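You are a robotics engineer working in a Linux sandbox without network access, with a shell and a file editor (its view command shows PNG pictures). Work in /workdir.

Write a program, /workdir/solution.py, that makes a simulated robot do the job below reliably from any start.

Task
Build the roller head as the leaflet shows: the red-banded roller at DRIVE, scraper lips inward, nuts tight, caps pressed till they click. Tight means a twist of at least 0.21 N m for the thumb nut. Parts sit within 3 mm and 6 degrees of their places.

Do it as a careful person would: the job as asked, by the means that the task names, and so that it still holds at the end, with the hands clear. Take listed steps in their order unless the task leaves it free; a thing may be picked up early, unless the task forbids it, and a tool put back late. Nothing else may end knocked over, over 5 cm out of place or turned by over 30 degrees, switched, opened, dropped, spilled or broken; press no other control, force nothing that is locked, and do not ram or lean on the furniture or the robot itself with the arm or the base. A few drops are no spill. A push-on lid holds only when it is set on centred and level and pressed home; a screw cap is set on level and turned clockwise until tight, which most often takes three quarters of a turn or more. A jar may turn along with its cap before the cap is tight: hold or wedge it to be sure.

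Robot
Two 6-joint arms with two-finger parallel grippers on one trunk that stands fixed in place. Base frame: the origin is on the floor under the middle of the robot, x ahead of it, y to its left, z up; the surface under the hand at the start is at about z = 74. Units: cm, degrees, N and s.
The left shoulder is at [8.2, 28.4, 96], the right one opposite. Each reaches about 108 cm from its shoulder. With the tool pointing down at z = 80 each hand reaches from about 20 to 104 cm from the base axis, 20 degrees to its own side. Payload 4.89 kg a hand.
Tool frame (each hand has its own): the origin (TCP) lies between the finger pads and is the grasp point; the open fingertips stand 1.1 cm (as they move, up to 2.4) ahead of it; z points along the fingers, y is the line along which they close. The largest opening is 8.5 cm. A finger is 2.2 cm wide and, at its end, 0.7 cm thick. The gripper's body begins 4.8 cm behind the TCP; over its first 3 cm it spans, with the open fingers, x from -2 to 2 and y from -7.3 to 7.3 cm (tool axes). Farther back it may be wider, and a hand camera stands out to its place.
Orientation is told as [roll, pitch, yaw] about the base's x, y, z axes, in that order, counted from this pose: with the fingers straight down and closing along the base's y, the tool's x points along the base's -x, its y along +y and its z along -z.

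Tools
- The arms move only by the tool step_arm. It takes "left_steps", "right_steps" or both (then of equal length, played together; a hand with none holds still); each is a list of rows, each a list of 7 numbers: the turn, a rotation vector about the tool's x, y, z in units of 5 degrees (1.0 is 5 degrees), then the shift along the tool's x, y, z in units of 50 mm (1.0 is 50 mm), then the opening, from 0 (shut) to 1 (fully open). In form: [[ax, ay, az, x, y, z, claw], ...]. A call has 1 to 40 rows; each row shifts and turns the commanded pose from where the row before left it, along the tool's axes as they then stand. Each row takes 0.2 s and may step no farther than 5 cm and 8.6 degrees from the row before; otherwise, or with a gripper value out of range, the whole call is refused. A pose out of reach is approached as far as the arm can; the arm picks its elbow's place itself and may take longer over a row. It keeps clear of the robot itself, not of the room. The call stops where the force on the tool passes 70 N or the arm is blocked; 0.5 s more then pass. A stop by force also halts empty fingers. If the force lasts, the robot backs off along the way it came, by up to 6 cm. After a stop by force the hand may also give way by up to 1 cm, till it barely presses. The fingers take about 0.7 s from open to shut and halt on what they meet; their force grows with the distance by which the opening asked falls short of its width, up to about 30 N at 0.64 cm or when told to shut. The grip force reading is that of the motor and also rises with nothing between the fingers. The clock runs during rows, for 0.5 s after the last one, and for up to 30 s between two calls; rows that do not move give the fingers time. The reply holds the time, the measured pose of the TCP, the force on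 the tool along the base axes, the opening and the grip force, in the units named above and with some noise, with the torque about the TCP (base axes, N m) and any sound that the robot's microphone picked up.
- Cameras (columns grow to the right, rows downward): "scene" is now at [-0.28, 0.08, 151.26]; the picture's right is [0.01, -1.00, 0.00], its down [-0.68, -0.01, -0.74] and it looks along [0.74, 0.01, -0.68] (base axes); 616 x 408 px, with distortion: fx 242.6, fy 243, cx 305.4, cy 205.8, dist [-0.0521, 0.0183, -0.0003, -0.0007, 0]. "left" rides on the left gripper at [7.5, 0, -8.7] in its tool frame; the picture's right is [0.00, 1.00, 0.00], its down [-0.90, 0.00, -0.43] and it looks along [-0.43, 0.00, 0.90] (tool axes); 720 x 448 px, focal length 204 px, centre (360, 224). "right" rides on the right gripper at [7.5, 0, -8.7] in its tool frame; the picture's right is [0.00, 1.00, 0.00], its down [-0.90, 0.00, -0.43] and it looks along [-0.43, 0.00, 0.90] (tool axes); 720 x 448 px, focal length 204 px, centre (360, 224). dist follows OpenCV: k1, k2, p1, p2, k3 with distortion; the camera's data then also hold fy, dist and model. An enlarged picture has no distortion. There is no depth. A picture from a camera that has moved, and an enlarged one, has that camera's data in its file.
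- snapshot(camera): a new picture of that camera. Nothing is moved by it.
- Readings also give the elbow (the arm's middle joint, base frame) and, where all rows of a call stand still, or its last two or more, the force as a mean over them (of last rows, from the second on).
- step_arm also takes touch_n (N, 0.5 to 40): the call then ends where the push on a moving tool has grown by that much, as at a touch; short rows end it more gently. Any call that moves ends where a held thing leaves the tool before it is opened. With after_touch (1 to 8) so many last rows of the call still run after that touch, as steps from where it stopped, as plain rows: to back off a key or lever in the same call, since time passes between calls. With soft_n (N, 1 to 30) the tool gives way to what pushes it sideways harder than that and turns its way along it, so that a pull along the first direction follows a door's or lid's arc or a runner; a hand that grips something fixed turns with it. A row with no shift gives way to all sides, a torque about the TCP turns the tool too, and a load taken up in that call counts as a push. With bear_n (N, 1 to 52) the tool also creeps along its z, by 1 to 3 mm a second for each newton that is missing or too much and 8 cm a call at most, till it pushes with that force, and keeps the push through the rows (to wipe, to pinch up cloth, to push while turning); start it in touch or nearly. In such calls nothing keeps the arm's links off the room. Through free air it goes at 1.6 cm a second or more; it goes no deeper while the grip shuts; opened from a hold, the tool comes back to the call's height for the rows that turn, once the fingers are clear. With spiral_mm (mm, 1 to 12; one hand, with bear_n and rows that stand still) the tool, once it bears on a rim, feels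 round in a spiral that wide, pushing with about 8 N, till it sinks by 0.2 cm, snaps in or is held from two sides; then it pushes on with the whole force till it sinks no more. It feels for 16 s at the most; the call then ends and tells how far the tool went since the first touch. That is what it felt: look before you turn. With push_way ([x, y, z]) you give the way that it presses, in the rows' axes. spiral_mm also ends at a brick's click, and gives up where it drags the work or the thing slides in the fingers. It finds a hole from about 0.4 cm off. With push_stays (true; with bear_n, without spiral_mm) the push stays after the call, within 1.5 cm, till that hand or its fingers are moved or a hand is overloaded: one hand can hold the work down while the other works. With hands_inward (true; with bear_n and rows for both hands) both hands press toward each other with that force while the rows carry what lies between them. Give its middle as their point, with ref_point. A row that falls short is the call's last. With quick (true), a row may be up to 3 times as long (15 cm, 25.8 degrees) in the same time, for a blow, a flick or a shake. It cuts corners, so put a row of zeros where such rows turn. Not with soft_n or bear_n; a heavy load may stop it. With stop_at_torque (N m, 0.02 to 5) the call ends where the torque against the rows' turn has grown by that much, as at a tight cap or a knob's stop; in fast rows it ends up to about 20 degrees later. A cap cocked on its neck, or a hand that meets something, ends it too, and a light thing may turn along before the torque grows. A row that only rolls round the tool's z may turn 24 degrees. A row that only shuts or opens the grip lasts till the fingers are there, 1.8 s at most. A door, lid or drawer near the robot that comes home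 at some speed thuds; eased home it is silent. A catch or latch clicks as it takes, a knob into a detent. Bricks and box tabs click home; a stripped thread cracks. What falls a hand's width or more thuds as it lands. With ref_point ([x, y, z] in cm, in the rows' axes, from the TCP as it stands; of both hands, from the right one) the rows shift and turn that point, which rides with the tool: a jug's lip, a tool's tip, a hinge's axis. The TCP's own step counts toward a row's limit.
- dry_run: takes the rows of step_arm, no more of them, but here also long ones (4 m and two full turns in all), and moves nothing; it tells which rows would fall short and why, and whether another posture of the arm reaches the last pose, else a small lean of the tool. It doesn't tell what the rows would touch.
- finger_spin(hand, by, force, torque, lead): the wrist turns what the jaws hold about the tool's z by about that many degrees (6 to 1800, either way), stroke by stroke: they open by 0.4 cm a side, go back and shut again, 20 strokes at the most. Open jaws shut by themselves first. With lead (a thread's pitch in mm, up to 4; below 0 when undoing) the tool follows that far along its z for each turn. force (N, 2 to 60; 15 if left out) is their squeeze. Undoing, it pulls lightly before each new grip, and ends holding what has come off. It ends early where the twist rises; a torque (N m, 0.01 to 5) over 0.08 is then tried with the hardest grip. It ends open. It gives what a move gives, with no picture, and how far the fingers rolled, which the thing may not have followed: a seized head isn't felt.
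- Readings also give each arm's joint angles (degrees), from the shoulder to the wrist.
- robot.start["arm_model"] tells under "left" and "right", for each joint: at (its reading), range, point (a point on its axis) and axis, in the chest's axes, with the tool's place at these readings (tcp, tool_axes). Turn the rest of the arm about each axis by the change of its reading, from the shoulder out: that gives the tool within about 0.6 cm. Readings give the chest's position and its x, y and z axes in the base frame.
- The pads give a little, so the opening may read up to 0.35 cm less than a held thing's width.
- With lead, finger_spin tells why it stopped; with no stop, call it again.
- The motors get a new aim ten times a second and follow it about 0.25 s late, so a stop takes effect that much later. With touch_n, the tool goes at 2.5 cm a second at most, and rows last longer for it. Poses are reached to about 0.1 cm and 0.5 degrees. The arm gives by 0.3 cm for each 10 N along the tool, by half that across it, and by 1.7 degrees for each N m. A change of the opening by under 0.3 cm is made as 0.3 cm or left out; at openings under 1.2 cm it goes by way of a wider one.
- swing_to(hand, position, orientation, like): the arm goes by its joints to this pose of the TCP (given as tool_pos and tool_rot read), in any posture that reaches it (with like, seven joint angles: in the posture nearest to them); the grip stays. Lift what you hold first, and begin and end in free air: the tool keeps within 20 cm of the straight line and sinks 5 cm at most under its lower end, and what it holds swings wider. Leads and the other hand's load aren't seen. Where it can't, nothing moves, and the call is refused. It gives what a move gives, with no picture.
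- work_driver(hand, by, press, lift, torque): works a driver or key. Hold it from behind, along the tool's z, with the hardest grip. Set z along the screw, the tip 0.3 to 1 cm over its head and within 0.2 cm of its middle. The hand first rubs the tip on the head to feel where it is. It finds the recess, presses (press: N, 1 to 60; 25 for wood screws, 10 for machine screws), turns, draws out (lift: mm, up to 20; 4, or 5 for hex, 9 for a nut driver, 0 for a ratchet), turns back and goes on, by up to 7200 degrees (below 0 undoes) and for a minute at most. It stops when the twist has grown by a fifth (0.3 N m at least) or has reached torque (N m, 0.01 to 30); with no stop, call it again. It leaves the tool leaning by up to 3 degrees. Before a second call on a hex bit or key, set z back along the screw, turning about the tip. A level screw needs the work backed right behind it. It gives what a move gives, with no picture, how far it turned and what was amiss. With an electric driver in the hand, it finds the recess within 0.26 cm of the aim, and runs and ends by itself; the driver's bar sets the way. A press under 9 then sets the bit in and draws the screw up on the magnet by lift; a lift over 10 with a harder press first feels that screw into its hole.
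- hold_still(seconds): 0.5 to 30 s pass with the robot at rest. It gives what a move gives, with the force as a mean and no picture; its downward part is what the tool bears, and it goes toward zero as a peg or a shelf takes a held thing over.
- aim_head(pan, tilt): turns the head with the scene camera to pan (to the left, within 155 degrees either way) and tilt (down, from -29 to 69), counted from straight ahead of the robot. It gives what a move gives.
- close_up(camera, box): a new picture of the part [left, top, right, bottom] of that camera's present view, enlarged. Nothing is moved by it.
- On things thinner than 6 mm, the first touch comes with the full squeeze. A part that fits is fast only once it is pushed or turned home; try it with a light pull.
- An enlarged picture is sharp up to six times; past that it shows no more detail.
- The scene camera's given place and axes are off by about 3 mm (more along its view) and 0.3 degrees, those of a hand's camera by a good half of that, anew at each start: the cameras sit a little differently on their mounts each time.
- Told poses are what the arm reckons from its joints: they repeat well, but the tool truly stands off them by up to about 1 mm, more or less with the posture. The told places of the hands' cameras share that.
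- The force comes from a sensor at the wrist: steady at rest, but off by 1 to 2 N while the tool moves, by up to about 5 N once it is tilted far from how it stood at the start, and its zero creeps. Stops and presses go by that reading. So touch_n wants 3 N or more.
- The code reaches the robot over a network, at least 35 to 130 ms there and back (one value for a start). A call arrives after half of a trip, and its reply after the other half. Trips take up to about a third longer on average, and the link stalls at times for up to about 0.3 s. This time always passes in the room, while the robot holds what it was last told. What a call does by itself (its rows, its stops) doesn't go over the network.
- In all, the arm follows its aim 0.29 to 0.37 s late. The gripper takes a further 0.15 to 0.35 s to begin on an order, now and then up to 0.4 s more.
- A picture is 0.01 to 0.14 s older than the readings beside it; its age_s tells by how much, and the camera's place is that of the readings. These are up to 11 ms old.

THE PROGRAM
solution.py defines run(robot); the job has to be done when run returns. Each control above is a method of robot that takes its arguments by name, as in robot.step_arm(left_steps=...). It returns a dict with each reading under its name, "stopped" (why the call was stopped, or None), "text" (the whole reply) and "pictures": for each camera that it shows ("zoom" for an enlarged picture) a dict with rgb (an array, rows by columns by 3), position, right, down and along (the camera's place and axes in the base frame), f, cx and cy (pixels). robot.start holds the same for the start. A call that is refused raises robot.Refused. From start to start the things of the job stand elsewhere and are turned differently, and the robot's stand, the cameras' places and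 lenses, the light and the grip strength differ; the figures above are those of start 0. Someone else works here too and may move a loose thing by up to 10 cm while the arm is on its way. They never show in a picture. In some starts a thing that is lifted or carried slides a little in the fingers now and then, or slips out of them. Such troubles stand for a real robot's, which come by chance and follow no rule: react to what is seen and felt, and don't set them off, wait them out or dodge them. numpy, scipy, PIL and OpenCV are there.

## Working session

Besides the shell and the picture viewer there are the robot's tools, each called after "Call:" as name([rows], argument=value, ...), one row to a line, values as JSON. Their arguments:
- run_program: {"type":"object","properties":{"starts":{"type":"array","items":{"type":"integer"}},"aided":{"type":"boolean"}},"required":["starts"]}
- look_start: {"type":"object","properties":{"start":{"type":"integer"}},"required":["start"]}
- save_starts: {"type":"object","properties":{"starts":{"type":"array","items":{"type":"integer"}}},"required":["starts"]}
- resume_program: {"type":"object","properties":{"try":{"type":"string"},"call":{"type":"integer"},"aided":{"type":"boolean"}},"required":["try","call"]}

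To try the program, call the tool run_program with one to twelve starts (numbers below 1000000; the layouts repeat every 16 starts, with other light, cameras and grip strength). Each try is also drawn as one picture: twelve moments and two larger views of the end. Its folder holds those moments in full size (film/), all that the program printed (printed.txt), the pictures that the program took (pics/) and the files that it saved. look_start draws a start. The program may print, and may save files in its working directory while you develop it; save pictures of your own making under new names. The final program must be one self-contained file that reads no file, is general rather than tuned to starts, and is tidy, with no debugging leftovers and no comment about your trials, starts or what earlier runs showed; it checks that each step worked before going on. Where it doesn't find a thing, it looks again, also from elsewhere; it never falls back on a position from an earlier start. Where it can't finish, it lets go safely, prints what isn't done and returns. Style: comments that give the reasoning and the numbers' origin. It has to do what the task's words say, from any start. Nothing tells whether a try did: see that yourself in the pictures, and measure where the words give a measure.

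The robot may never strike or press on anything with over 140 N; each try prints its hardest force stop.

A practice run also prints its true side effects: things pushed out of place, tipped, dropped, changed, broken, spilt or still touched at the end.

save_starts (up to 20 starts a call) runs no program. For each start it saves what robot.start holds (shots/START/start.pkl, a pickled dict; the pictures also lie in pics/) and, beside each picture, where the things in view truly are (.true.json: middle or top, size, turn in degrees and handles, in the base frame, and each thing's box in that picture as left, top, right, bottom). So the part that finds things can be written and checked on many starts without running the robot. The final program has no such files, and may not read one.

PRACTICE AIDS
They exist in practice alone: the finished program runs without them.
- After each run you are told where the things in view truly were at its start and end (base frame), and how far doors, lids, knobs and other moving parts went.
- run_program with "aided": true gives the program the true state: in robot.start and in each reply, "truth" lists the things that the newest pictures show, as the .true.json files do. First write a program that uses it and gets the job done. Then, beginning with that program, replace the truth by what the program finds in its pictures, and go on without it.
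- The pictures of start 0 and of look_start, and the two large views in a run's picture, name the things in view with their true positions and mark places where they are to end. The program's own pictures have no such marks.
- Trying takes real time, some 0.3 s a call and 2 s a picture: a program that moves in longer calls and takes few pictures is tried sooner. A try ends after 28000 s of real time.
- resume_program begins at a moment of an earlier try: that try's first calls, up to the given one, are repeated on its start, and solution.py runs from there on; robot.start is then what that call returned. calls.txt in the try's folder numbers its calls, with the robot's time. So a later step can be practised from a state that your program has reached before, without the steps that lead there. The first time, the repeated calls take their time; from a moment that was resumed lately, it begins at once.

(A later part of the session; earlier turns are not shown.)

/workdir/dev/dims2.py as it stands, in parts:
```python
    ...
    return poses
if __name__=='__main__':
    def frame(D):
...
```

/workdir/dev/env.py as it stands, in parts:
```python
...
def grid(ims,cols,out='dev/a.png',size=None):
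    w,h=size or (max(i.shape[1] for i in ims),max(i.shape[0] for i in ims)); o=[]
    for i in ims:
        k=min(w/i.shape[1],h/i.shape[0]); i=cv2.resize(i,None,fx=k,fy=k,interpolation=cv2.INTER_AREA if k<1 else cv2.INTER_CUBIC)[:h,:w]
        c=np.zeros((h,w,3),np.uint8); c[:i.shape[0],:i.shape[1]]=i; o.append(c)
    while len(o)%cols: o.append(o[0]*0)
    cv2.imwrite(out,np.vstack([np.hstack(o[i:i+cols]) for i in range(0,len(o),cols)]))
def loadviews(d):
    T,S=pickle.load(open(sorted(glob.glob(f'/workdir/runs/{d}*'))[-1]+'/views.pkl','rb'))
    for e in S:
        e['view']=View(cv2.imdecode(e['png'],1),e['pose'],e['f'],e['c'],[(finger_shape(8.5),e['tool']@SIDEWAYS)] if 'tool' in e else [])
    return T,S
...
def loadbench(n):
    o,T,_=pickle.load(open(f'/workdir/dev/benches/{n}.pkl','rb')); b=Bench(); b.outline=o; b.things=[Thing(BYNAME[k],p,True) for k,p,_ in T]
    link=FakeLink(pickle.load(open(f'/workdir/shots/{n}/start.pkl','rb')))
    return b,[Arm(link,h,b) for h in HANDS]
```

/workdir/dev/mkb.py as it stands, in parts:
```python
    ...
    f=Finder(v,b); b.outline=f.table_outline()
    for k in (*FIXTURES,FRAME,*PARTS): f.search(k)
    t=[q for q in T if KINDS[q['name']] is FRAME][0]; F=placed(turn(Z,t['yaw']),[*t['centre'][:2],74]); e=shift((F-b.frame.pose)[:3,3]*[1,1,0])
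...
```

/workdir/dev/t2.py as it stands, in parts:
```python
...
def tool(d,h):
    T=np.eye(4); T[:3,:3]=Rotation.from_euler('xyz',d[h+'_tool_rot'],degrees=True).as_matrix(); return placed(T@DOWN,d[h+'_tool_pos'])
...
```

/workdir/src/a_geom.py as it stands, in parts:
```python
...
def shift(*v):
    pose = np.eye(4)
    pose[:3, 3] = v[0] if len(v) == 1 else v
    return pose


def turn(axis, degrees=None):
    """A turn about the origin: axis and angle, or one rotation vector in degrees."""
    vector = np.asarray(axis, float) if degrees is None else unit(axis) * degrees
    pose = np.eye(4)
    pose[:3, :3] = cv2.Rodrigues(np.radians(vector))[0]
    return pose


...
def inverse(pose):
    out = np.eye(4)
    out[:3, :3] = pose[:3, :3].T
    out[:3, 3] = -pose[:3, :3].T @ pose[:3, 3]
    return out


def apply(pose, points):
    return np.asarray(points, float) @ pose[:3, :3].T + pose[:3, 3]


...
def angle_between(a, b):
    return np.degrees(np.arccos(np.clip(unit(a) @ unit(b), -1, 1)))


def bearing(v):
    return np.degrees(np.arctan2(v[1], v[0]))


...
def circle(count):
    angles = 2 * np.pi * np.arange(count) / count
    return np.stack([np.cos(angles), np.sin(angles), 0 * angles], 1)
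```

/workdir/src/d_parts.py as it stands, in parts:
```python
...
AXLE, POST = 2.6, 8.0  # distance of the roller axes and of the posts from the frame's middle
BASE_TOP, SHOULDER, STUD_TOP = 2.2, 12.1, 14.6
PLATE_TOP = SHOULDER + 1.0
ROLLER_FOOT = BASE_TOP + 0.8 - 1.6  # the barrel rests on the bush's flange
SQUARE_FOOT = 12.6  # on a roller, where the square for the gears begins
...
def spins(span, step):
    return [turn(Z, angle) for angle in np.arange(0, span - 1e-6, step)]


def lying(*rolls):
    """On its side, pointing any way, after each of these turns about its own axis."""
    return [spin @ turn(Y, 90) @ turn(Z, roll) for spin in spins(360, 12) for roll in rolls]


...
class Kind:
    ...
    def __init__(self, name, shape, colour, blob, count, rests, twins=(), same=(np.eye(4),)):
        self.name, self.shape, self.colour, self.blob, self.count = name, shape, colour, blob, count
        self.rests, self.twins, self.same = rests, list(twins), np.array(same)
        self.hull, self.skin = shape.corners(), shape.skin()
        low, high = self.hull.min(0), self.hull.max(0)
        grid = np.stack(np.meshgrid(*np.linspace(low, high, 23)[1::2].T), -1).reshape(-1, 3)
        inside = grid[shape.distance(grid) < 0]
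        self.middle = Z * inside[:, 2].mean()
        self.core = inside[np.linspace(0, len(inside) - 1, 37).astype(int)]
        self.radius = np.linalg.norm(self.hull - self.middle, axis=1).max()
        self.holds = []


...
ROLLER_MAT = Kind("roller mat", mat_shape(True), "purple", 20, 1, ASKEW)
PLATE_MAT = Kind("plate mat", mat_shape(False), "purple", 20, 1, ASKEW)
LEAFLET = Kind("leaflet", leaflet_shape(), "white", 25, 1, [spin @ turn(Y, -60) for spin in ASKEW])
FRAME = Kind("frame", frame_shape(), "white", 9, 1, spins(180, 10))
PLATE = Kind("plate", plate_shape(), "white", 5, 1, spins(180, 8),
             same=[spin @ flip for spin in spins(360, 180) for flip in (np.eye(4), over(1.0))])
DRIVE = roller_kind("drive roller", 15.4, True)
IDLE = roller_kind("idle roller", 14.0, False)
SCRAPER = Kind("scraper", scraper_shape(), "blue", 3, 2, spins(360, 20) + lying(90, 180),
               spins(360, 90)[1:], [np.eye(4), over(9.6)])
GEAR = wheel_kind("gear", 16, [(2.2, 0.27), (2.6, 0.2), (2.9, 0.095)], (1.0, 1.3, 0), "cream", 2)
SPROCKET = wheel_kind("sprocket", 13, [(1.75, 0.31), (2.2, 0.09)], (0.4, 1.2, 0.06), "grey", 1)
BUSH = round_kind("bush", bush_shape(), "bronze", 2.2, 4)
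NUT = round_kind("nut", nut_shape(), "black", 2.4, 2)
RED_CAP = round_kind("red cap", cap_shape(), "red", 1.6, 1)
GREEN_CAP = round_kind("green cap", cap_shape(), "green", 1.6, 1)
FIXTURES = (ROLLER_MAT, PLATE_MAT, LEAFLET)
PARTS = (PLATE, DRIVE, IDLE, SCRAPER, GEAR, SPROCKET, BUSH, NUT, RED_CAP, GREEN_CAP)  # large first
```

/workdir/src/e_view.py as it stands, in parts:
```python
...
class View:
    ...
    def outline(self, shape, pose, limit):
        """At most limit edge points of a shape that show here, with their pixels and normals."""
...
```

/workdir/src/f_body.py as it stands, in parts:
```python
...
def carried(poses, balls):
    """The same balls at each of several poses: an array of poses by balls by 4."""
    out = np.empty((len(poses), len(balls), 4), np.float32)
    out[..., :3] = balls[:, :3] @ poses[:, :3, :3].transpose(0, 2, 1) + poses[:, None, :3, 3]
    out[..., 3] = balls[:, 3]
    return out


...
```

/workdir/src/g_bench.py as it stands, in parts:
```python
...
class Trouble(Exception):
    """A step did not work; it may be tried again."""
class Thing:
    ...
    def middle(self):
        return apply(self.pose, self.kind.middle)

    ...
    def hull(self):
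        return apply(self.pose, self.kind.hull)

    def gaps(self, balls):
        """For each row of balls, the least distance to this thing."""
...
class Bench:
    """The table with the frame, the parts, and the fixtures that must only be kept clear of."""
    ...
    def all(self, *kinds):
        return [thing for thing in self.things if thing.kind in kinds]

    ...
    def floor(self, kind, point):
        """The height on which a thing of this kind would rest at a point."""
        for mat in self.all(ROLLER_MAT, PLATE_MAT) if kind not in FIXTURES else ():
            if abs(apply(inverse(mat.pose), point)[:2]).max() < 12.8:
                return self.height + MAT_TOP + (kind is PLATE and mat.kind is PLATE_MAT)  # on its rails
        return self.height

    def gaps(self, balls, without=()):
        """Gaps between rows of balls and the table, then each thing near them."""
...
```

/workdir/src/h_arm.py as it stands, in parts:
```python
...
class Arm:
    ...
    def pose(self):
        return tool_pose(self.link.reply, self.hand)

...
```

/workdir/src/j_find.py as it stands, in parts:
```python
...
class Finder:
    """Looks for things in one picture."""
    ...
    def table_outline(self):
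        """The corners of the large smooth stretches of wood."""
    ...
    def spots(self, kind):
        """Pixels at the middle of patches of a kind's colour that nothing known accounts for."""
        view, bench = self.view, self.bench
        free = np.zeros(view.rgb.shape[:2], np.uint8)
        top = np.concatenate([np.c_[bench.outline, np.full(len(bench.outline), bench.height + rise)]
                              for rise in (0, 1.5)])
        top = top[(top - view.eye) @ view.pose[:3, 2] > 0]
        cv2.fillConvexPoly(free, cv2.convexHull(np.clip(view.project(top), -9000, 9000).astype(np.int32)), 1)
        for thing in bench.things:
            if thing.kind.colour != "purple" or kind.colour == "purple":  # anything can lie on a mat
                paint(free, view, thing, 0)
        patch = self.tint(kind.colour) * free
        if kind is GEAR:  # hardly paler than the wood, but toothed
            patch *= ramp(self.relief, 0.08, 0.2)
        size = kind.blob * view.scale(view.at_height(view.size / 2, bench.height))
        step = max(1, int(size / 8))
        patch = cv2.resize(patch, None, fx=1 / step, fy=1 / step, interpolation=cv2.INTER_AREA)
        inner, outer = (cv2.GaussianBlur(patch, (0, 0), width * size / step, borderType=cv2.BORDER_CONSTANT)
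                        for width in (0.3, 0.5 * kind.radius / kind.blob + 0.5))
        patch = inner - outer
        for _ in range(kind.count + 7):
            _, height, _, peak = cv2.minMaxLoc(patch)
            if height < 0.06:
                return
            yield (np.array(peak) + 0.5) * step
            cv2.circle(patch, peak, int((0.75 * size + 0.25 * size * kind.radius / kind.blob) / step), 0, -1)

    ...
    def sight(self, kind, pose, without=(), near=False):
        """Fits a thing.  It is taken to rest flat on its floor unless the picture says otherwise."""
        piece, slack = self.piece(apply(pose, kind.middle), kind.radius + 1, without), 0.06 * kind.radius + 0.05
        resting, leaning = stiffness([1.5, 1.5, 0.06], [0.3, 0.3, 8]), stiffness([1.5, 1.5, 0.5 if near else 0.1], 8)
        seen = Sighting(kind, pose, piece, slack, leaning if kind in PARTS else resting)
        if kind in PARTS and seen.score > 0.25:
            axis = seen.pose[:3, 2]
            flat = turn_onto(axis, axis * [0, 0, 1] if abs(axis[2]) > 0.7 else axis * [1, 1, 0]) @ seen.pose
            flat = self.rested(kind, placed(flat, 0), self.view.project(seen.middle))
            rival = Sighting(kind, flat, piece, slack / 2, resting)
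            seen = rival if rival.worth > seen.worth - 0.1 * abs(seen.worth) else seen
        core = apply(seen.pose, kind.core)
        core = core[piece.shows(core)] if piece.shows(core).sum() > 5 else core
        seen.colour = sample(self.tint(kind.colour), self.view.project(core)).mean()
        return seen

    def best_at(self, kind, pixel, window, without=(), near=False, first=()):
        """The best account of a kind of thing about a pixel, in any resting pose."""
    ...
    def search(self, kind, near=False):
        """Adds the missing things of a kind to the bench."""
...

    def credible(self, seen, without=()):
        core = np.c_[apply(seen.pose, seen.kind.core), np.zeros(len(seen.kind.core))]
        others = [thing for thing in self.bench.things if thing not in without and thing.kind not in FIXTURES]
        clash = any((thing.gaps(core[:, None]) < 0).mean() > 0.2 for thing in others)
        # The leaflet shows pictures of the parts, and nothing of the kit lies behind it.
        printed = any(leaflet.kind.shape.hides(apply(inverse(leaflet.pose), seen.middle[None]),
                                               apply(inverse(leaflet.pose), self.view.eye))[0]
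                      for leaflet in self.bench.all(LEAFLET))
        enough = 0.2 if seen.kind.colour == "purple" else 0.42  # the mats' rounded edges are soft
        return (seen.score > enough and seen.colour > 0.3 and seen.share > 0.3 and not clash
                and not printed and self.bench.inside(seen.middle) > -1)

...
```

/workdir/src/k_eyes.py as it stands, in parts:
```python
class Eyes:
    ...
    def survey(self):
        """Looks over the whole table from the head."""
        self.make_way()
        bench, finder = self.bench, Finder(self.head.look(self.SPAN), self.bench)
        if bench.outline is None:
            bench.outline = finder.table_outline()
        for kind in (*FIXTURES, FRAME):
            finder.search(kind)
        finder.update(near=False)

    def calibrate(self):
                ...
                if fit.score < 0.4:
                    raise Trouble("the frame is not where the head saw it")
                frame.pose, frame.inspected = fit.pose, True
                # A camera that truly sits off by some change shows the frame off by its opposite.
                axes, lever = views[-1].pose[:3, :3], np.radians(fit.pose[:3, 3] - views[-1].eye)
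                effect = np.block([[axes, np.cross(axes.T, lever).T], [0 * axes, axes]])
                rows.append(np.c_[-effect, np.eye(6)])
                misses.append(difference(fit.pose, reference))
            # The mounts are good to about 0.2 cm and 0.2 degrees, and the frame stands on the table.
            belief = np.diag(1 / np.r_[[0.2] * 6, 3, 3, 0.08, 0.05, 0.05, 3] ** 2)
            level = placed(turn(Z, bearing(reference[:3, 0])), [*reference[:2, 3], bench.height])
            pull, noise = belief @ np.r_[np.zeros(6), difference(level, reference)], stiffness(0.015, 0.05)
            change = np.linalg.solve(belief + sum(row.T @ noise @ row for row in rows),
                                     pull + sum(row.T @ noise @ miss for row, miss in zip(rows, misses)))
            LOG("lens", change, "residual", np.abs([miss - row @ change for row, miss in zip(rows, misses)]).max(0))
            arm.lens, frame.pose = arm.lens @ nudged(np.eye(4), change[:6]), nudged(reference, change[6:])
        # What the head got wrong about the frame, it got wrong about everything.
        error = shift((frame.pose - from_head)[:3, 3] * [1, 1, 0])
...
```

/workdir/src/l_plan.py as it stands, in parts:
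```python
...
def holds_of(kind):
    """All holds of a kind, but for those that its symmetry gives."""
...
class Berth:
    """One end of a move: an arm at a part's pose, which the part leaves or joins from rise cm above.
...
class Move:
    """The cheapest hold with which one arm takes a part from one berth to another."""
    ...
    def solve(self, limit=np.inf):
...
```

```bash
cd /workdir && python - <<'E'
p='src/j_find.py'; s=open(p).read()
s=s.replace('''        piece, slack = self.piece(apply(pose, kind.middle), kind.radius + 1, without), 0.06 * kind.radius + 0.05
''','''        # The mats' edges are rounded, and show as lines only in a coarse picture.
        piece = self.piece(apply(pose, kind.middle), kind.radius + 1, without, 5 if kind in MATS else np.inf)
        slack = 0.06 * kind.radius + 0.05
''')
s=s.replace('''        enough = 0.2 if seen.kind.colour == "purple" else 0.42  # the mats' rounded edges are soft
        return (seen.score > enough and''','''        return (seen.score > 0.42 and''')
s=s.replace("(thing.gaps(core[:, None]) < 0).mean() > 0.2","(thing.gaps(core[:, None]) < 0.3).mean() > 0.35")
s=s.replace('''    def credible(self''','''    def search_mats(self):
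        """The two mats differ only in their holders, so they are told apart as a pair."""
        table = [[self.best_at(kind, spot, 12) for kind in MATS]
                 for spot in itertools.islice(self.spots(MATS[0]), 2)]
        LOG("   ", *[seen for row in table for seen in row], sep="\\n")
        pairs = [[seen for seen in (row[column] for row, column in zip(table, order)) if seen and seen.colour > 0.3]
                 for order in ((0, 1), (1, 0))]
        for seen in max(pairs, key=lambda pair: (len(pair), sum(seen.worth for seen in pair))):
            self.bench.things.append(Thing(seen.kind, seen.pose))

    def credible(self''').replace(', sep="\\n")',')')
s=s.replace('''            if thing.kind.colour != "purple" or kind.colour == "purple":  # anything can lie on a mat''','''            if thing.kind not in MATS:''')
open(p,'w').write(s)
p='src/d_parts.py'; s=open(p).read()
s=s.replace("FIXTURES = (ROLLER_MAT, PLATE_MAT, LEAFLET)","MATS = (ROLLER_MAT, PLATE_MAT)\nFIXTURES = (*MATS, LEAFLET)").replace("        self.holds = []\n","")
open(p,'w').write(s)
p='src/g_bench.py'; s=open(p).read()
s=s.replace("self.all(ROLLER_MAT, PLATE_MAT)","self.all(*MATS)")
open(p,'w').write(s)
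p='src/k_eyes.py'; s=open(p).read()
s=s.replace('''        for kind in (*FIXTURES, FRAME):
            finder.search(kind)
''','''            finder.search_mats()
        for kind in (LEAFLET, FRAME):
            finder.search(kind)
''').replace("np.r_[[0.2] * 6, 3,","np.r_[0.15, 0.15, 0.35, [0.2] * 3, 3,").replace("good to about 0.2 cm and 0.2 degrees,","good to 0.15 cm (more along the view) and 0.2 degrees,")
open(p,'w').write(s)
for p in ('dev/mkb.py','dev/th.py','dev/tf.py'):
    s=open(p).read().replace("for k in (*FIXTURES,FRAME,*PARTS): f.search(k)","f.search_mats(); [f.search(k) for k in (LEAFLET,FRAME,*PARTS)]"); open(p,'w').write(s)
E
cat > dev/tm.py <<'E'
exec(open('dev/env.py').read())
def LOG(*a): print(*[f'{s.kind.name[0]} {s.middle[:2].round(1)} y{bearing(s.pose[:3,0]):.0f} s{s.score:.2f} c{s.colour:.2f} w{s.worth:.0f} |' for s in a[1:]])
for d in sorted(glob.glob('runs/00[89]*')):
    T,S=loadviews(d[5:]); v=S[0]['view']; b=Bench()
    f=Finder(v,b); b.outline=f.table_outline(); f.search_mats(); print('   ',d[-2:],[(t.kind.name[0],t.middle[1].round()) for t in b.things])
E
python dev/tm.py
```

```text
r [ 80.1 -29.1] y-1 s0.44 c0.84 w10 | p [ 80.2 -29.2] y-1 s0.47 c0.83 w12 | r [81.5 28.5] y1 s0.56 c0.95 w22 | p [81.5 28.2] y-0 s0.50 c0.82 w15 |
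    18 [('p', np.float64(-29.0)), ('r', np.float64(28.0))]
r [82.  27.5] y-1 s0.54 c0.79 w21 | p [81.9 27.4] y-2 s0.48 c0.84 w13 | r [ 81.1 -29. ] y-1 s0.40 c0.74 w6 | p [ 81.1 -28.9] y-0 s0.40 c0.74 w5 |
    17 [('r', np.float64(27.0)), ('p', np.float64(-29.0))]
r [79.3 16.4] y-2 s0.61 c0.91 w28 | p [79.3 16.3] y-2 s0.49 c0.97 w14 | r [ 80.8 -39.1] y-0 s0.42 c0.72 w9 | p [ 80.7 -39.1] y-0 s0.48 c0.74 w16 |
    19 [('r', np.float64(16.0)), ('p', np.float64(-39.0))]
r [80.7 37.9] y0 s0.69 c0.91 w39 | p [80.7 37.5] y-0 s0.49 c0.90 w15 | r [ 83.  -21.7] y-2 s0.44 c0.75 w9 | p [ 82.6 -21.7] y-2 s0.36 c0.69 w2 |
    21 [('r', np.float64(38.0)), ('p', np.float64(-22.0))]
r [84.4 22.9] y0 s0.52 c0.85 w17 | p [84.3 22.9] y0 s0.47 c0.80 w13 | r [ 85.5 -34.7] y-0 s0.48 c0.59 w15 | p [ 85.6 -34.2] y0 s0.48 c0.71 w15 |
    22 [('r', np.float64(23.0)), ('p', np.float64(-34.0))]
r [83.4 24.4] y-0 s0.55 c0.86 w22 | p [83.4 24.2] y-1 s0.53 c0.87 w18 | r [ 79.9 -37.8] y1 s0.43 c0.74 w10 | p [ 80.9 -38. ] y2 s0.46 c0.77 w11 |
    23 [('r', np.float64(24.0)), ('p', np.float64(-38.0))]
r [79.3 34. ] y1 s0.58 c0.80 w27 | p [78.9 34.2] y4 s0.31 c0.84 w-3 | r [ 78.5 -23.7] y0 s0.47 c0.64 w12 | p [ 78.6 -23.7] y0 s0.48 c0.77 w13 |
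    27 [('r', np.float64(34.0)), ('p', np.float64(-24.0))]
r [84.3 38.7] y0 s0.61 c0.85 w27 | p [84.4 38.3] y0 s0.49 c0.92 w16 | r [ 83.4 -18.7] y0 s0.46 c0.74 w13 | p [ 84.5 -18.8] y0 s0.49 c0.78 w14 |
    28 [('r', np.float64(39.0)), ('p', np.float64(-19.0))]
r [88.7 39.7] y2 s0.39 c0.58 w4 | p [89.3 39.7] y7 s0.24 c0.58 w-12 | r [ 92.4 -22.3] y-1 s0.44 c0.56 w9 | p [ 92.3 -22.3] y-1 s0.47 c0.61 w12 |
    29 [('r', np.float64(40.0)), ('p', np.float64(-22.0))]
r [83.1 19.3] y4 s0.59 c0.89 w26 | p [83.2 19.1] y3 s0.55 c0.87 w21 | r [ 84.9 -34.6] y-1 s0.41 c0.76 w7 | p [ 84.9 -34.6] y-0 s0.40 c0.78 w5 |
    30 [('r', np.float64(19.0)), ('p', np.float64(-35.0))]
r [84.8 23.4] y0 s0.50 c0.76 w16 | p [84.9 22. ] y-7 s0.23 c0.71 w-13 | r [ 86.4 -37.9] y6 s0.50 c0.73 w16 | p [ 86.5 -38. ] y6 s0.47 c0.80 w14 |
    31 [('r', np.float64(23.0)), ('p', np.float64(-38.0))]
```

```bash
cd /workdir && python dev/mkb.py >/dev/null; cat >> src/l_plan.py <<'E'

def cheapest(moves, limit=np.inf):
    best = None
    for move in sorted(moves, key=lambda move: move.bounds.min()):
        if move.solve(limit) < limit:
            best, limit = move, move.cost
    return best


class Planner:
    """Finds the next move that brings a part to its seat, or nearer to being put there."""

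    LIFT = 3.0  # frees a part from the mats' rings and pegs
    DETOUR = 5.0  # the cost of setting a part down on the way and taking it anew

    def __init__(self, bench, arms):
        self.bench, self.arms = bench, arms

    def berths(self, thing, pose, rise=LIFT):
        return [Berth(arm, thing.kind, holds_of(thing.kind), pose, rise, [thing]) for arm in self.arms]

    def free_places(self, thing, rests):
        """Poses on level ground well clear of all else, a few near each arm and a few between them."""
        bench, kind, found = self.bench, thing.kind, []
        for rest in rests:
            pose = rest @ shift(-kind.middle)
            pose[2, 3] -= apply(pose, kind.hull)[:, 2].min()
            poses = []
            for x, y in itertools.product(np.arange(62, 96, 2.5), np.arange(-50, 51, 2.5)):
                ends = apply(pose, kind.hull)[:, :2] + [x, y]
                ends = np.c_[[ends.min(0) - 1, ends.max(0) + 1], [0, 0]]
                floors = [bench.floor(BUSH, end) for end in ends]  # a bush rests on no rails
                if floors[0] == floors[1] and min(map(bench.inside, ends)) > 3:
                    poses.append(shift(x, y, floors[0]) @ pose)
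            # Seen from 3 cm up, the floor is no longer the nearest thing unless the place is free.
            balls = carried(shift(3 * Z) @ np.array(poses), np.c_[kind.skin, np.zeros(len(kind.skin))])
            balls[..., 2] = np.minimum(balls[..., 2], balls[..., 2].min(1, keepdims=True) + 0.1)
            poses = np.array(poses)[bench.gaps(balls, [thing]).min(0) > 2.6]
            left, right = (np.linalg.norm(poses[:, :3, 3] - arm.linkage.base, axis=1) for arm in self.arms)
            for far in (np.maximum(left, right), left + 0.3 * right, right + 0.3 * left) if len(poses) else ():
                for _ in range(2):
                    found.append(poses[far.argmin()])
                    far = far + 100 * (np.linalg.norm(poses[:, :3, 3] - found[-1][:3, 3], axis=1) < 7)
        return found

    def next_move(self, things, seats):
        """A move with its thing and its goal: a seat, or a pose on the table."""
        offers = [(Move(start, end), thing, seat) for thing in things for starts in [self.berths(thing, thing.pose)]
                  for seat in seats for start, end in zip(starts, self.berths(thing, seat.pose(), seat.rise))]
        direct = cheapest([move for move, _, _ in offers])
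        best = next((offer for offer in offers if offer[0] is direct), None)
        limit = (direct.cost if direct else 60) - self.DETOUR
        for thing in things if limit > 2 else ():
            starts = [move.start for move, other, _ in offers if other is thing][:2]
            ends = [move.end for move, other, _ in offers if other is thing]
            ways = []
            for pose in self.free_places(thing, spins(360 // len(thing.kind.same) * (1 + (thing.kind in (PLATE, SCRAPER))), 30)):
                stops = self.berths(thing, pose)
                legs = [[Move(a, b) for a, b in zip(starts, stops)], [Move(a, b) for a, b in zip(stops * 2, ends)]]
                ways.append((sum(min(move.bounds.min() for move in leg) for leg in legs), pose, legs))
            for bound, pose, legs in sorted(ways, key=lambda way: way[0])[:12]:
                first = bound < limit - 0.5 and cheapest(legs[0], limit)
                second = first and cheapest(legs[1], limit - first.cost)
                if second:
                    best, limit = (first, thing, pose), first.cost + second.cost
        return best or self.turn_over(things[0])

    def turn_over(self, thing):
        """The hand cannot turn a part on its head at one go, so it is first laid on its side."""
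        starts = self.berths(thing, thing.pose)
        offers = [(Move(start, end), thing, pose) for pose in self.free_places(thing, lying(0)[::5])
                  for start, end in zip(starts, self.berths(thing, pose))]
        best = cheapest([move for move, _, _ in offers])
        if not best:
            raise Trouble(f"no way to take the {thing.kind.name}")
        return next(offer for offer in offers if offer[0] is best)

E
cat > src/m_seats.py <<'E'

# ---------------------------------------------------------------------------
# The leaflet
# ---------------------------------------------------------------------------

class Seat:
    """Where a part belongs: its underside at x and z in the frame, entered from above top."""

    HOVER = 1.2

    def __init__(self, bench, kind, x, z, top, yaw=0.0):
        self.bench, self.kind, self.x, self.z, self.yaw = bench, kind, x, z, yaw
        self.depth, self.rise = top - z, top - z + self.HOVER
        self.part = None

    @property
    def name(self):
        return f"{self.kind.name}" + (f" at the {'DRIVE' if self.x > 0 else 'IDLE'} end" if self.x else "")

    @property
    def shaft(self):
        """The roller whose upper end this part goes onto, if any."""
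        if abs(self.x) == AXLE and self.z >= SHOULDER:
            return self.bench.all(DRIVE if self.x > 0 else IDLE)[0]
        return None

    def pose(self):
        frame = self.bench.frame.pose
        if self.shaft:
            return self.shaft.pose @ shift(0, 0, self.z - ROLLER_FOOT)
        return frame @ shift(self.x, 0, self.z) @ turn(Z, self.yaw)


def leaflet(bench):
    """The leaflet's steps 2 to 10, each a list of seats that may be filled in any order."""
    seat = functools.partial(Seat, bench)
    rollers = {AXLE: DRIVE, -AXLE: IDLE}
    pins = {x: ROLLER_FOOT + kind.hull[:, 2].max() for x, kind in rollers.items()}
    squares = ROLLER_FOOT + SQUARE_FOOT
    return [[seat(BUSH, x, BASE_TOP - 1, BASE_TOP) for x in rollers],
            [seat(kind, x, ROLLER_FOOT, BASE_TOP + 0.8) for x, kind in rollers.items()],
            [seat(SCRAPER, x, BASE_TOP, STUD_TOP, yaw) for x, yaw in ((POST, 180), (-POST, 0))],
            [seat(PLATE, 0, SHOULDER, pins[AXLE])],
            [seat(BUSH, x, SHOULDER, pins[x]) for x in rollers],
            [seat(NUT, x, PLATE_TOP, STUD_TOP) for x in (POST, -POST)],
            # The drive shaft's square is the longer, which leaves room to turn its gear into mesh.
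            [seat(GEAR, -AXLE, squares, pins[-AXLE])],
            [seat(GEAR, AXLE, squares, pins[AXLE])],
            [seat(SPROCKET, AXLE, squares + 1.4, pins[AXLE])],
            [seat(RED_CAP, AXLE, pins[AXLE] - 1, pins[AXLE])],
            [seat(GREEN_CAP, -AXLE, pins[-AXLE] - 1, pins[-AXLE])]]

E
cat > dev/tp.py <<'E'
exec(open('dev/env.py').read())
def LOG(*a): pass
def lean(p): return round(angle_between(p[:3,2],-Z))
for n in map(int,sys.argv[1:]):
    b,arms=loadbench(n); P=Planner(b,arms); out=[]; t0=time.time()
    for step in leaflet(b):
        while any(not s.part for s in step):
            seats=[s for s in step if not s.part]; seats=[s for s in seats if s.kind is seats[0].kind]
            things=[t for t in b.all(seats[0].kind) if t.loose]
            if not things: out.append('NONE'); seats[0].part=1; continue
            t1=time.time()
            try: m,t,g=P.next_move(things,seats)
            except Trouble as e: out.append(f'!!{e}'); t=things[0]; g=seats[0]; t.pose=g.pose(); t.built=True; g.part=t; continue
            i=m.start.holds.index(m.hold); tool=m.end.best(i)[1]; grasp=inverse(m.pick)@t.pose
            t.pose=tool@grasp
            seat=isinstance(g,Seat)
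            if seat: t.built=True; g.part=t
            out.append(f"{'' if seat else '>>'}{t.kind.name[:3]}{m.arm.hand[0].upper()}{m.cost:.1f}({lean(m.pick)},{lean(tool)})"+(f'[{time.time()-t1:.0f}s]' if time.time()-t1>5 else ''))
            if len(out)>30: break
    print(n,f'{time.time()-t0:.0f}s',' '.join(out),flush=True)
E
export OPENBLAS_NUM_THREADS=1; (timeout 550 python dev/tp.py 0 1 2 3 4 5 6 7 > /tmp/a.txt 2>&1 &  timeout 550 python dev/tp.py 8 9 10 11 12 13 14 15 > /tmp/b.txt 2>&1; wait); cat /tmp/a.txt /tmp/b.txt
```

```text
Still running in the background as job /tmp/bash_jobs.1000/53ee6d0b30a5 (pid 2759).
```

```bash
sleep 45; cat /tmp/a.txt /tmp/b.txt
```

```text
0 35s busL1.7(0,0)[7s] busL1.9(0,0) driL1.9(20,20) idlL0.5(0,0) scrL0.7(0,0) scrL5.2(20,20) plaR2.0(20,20) busL2.1(0,0) busL3.5(10,10) nutR1.3(0,0) nutL1.7(10,10) geaL1.5(0,0) geaR3.9(10,10) sprR2.1(10,10) redR2.8(10,10) greL3.1(10,10)
1 58s busL1.6(0,0)[5s] busL1.7(0,0) driL1.6(20,20) idlL11.8(37,60) scrL0.5(0,0) scrL1.9(20,20) plaR0.7(0,0) busL1.7(0,0) busL2.1(0,0) nutR1.3(0,0) nutR1.5(10,10) geaR1.7(0,0) !!no way to take the gear sprR1.2(0,0) redR2.0(0,0) greR2.1(0,0)
2 24s busL1.6(0,0)[6s] busL1.8(0,0) driL13.4(44,60) idlL0.4(10,10) scrL0.4(0,0) scrL1.8(10,10) plaR0.8(0,0) busL1.8(0,0) busL3.4(10,10) nutR1.0(0,0) nutR1.4(10,10) geaR1.3(0,0) geaR1.9(0,0) sprR1.3(0,0) redR1.7(0,0) greR2.0(0,0)
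3 27s busR1.7(0,0)[7s] busR1.8(0,0) driR10.6(41,50) idlL1.8(20,20) scrL0.8(10,10) >>scrL0.1(0,0) scrR1.2(10,10) plaR0.8(0,0) busR3.2(10,10)[6s] busL4.6(20,20) nutR0.9(0,0) nutR1.3(10,10) geaR1.1(2,10) geaR1.8(0,0) sprR1.2(0,0) redR1.7(0,0) greR2.2(0,0)
4 28s busR1.7(0,0)[7s] busR2.0(9,0) driL1.6(20,20) idlL1.4(10,10) scrL0.8(10,10) >>scrL0.2(0,0) scrR2.4(10,10) plaR0.7(0,0) busL3.5(8,10)[6s] busL4.5(20,20) nutR0.8(0,0) nutR1.5(10,10) geaR1.4(0,0) geaR1.9(0,0) sprR1.7(0,0) redR2.6(0,0) greR2.0(0,0)
5 22s busL1.6(0,0) busL1.7(0,0) >>driL2.3(20,20) driL5.9(40,50) idlL0.5(10,10) scrL0.5(0,0) scrL0.6(0,0) plaR1.2(10,10) busL3.4(10,10) NONE nutL0.9(0,0) nutL1.3(0,0) geaR2.6(0,0) geaR6.0(10,10) sprR3.0(10,10) redR3.6(10,10) greR3.1(0,0)
8 30s busR1.7(0,0) busR2.7(5,0) driL1.8(20,20) idlL2.8(30,30) scrL2.2(20,20) >>scrL0.2(0,0) scrR0.8(10,10) plaR2.1(10,10) busL4.4(20,20) busL4.9(21,20) nutR1.0(0,0) nutR2.0(10,10) geaR2.9(10,10) geaR2.8(0,0) sprR9.2(30,30) redR3.2(10,10) greR3.4(10,10)
9 29s busR1.9(0,0)[9s] busL2.9(0,0) driL1.6(20,20) idlL1.2(10,10) scrL2.2(20,20) >>scrL0.2(0,0) scrR0.7(10,10) plaR2.0(20,20) busR3.3(10,10)[5s] busL3.5(10,10) nutR1.1(0,0) nutL1.4(10,10) geaR2.9(10,10) geaR5.2(10,10) sprR3.8(20,20) redR3.5(10,10) greR3.2(10,10)
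10 26s busR1.6(0,0)[6s] busR2.3(0,0) driL1.5(10,10) idlL0.6(10,10) scrL4.9(30,30) >>scrL0.3(8,0) scrR4.9(20,20) plaR1.0(10,10) busR3.0(0,0) busL4.8(20,20) nutR1.0(0,0) nutR2.4(20,20) geaR1.2(0,0) geaR3.7(10,10) sprR2.1(10,10) redR2.8(10,10) greR1.9(0,0)
11 22s busL1.8(0,0) busL3.2(10,10) driR7.6(39,60) idlL1.2(10,10) scrL0.5(0,0) scrL6.7(20,20) plaR1.2(10,10) busL2.2(0,0) busL4.0(10,10) nutL0.9(0,0) nutR3.2(20,20) geaR1.2(2,10) geaR4.5(10,10) sprL2.7(10,10) redR3.3(10,10) greR3.1(10,10)
12 27s busL1.6(0,0)[5s] busL1.7(0,0) driL1.0(10,10) idlL1.9(20,20) scrL0.4(0,0) >>scrL6.9(40,50)[8s] scrL2.2(20,20) plaR1.9(20,20) busL1.8(0,0) busL3.2(10,10) nutL1.0(0,0) nutL2.1(12,20) geaR4.6(22,30) geaR3.9(10,10) sprR2.6(10,10) redR2.9(10,10) greL3.5(10,10)
13 50s busL1.7(0,0) busL2.3(0,0) driL6.0(50,40) idlL10.0(39,60) scrL0.4(0,0) scrL5.2(20,20) !!no way to take the plate busL2.8(0,0) >>busL8.5(50,50)[11s] busL3.3(10,10) nutL1.0(0,0) nutL3.0(20,20) geaL1.8(13,0) >>geaR3.1(0,0)[13s] geaL3.1(10,10) sprL3.9(20,20) redR5.8(30,30) greR4.3(20,20)
```

```bash
cd /workdir && cat > dev/pb.py <<'E'
exec(open('dev/env.py').read())
def topview(b,extra=()):
    k=9; im=np.full((70*k,130*k,3),255,np.uint8)
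    px=lambda p:np.c_[(65-p[:,1])*k,(122-p[:,0])*k].astype(np.int32)
    cv2.polylines(im,[px(b.outline)],True,(0,0,0))
    for t in b.things:
        for s in t.kind.shape.solids+t.kind.shape.bulk:
            c=np.concatenate([np.c_[s.outline(),np.full(len(s.outline()),z)] for z in(s.low,s.high)])
            cv2.polylines(im,[cv2.convexHull(px(apply(t.pose,c)))],True,(200,0,200) if t.kind in FIXTURES else (0,0,0))
        if t.kind in PARTS: cv2.putText(im,t.kind.name[:3],tuple(px(t.middle[None])[0].tolist()),0,.45,(0,0,255))
    for s in (1,-1): cv2.circle(im,tuple(px(np.array([[6,42*s]]))[0].tolist()),92*k,(0,200,0))
    return im
if __name__=='__main__': grid([topview(loadbench(int(n))[0]) for n in sys.argv[1:]],2,size=(900,485))
E
python dev/pb.py 1 6 13 14
```

```text
(no output)
```

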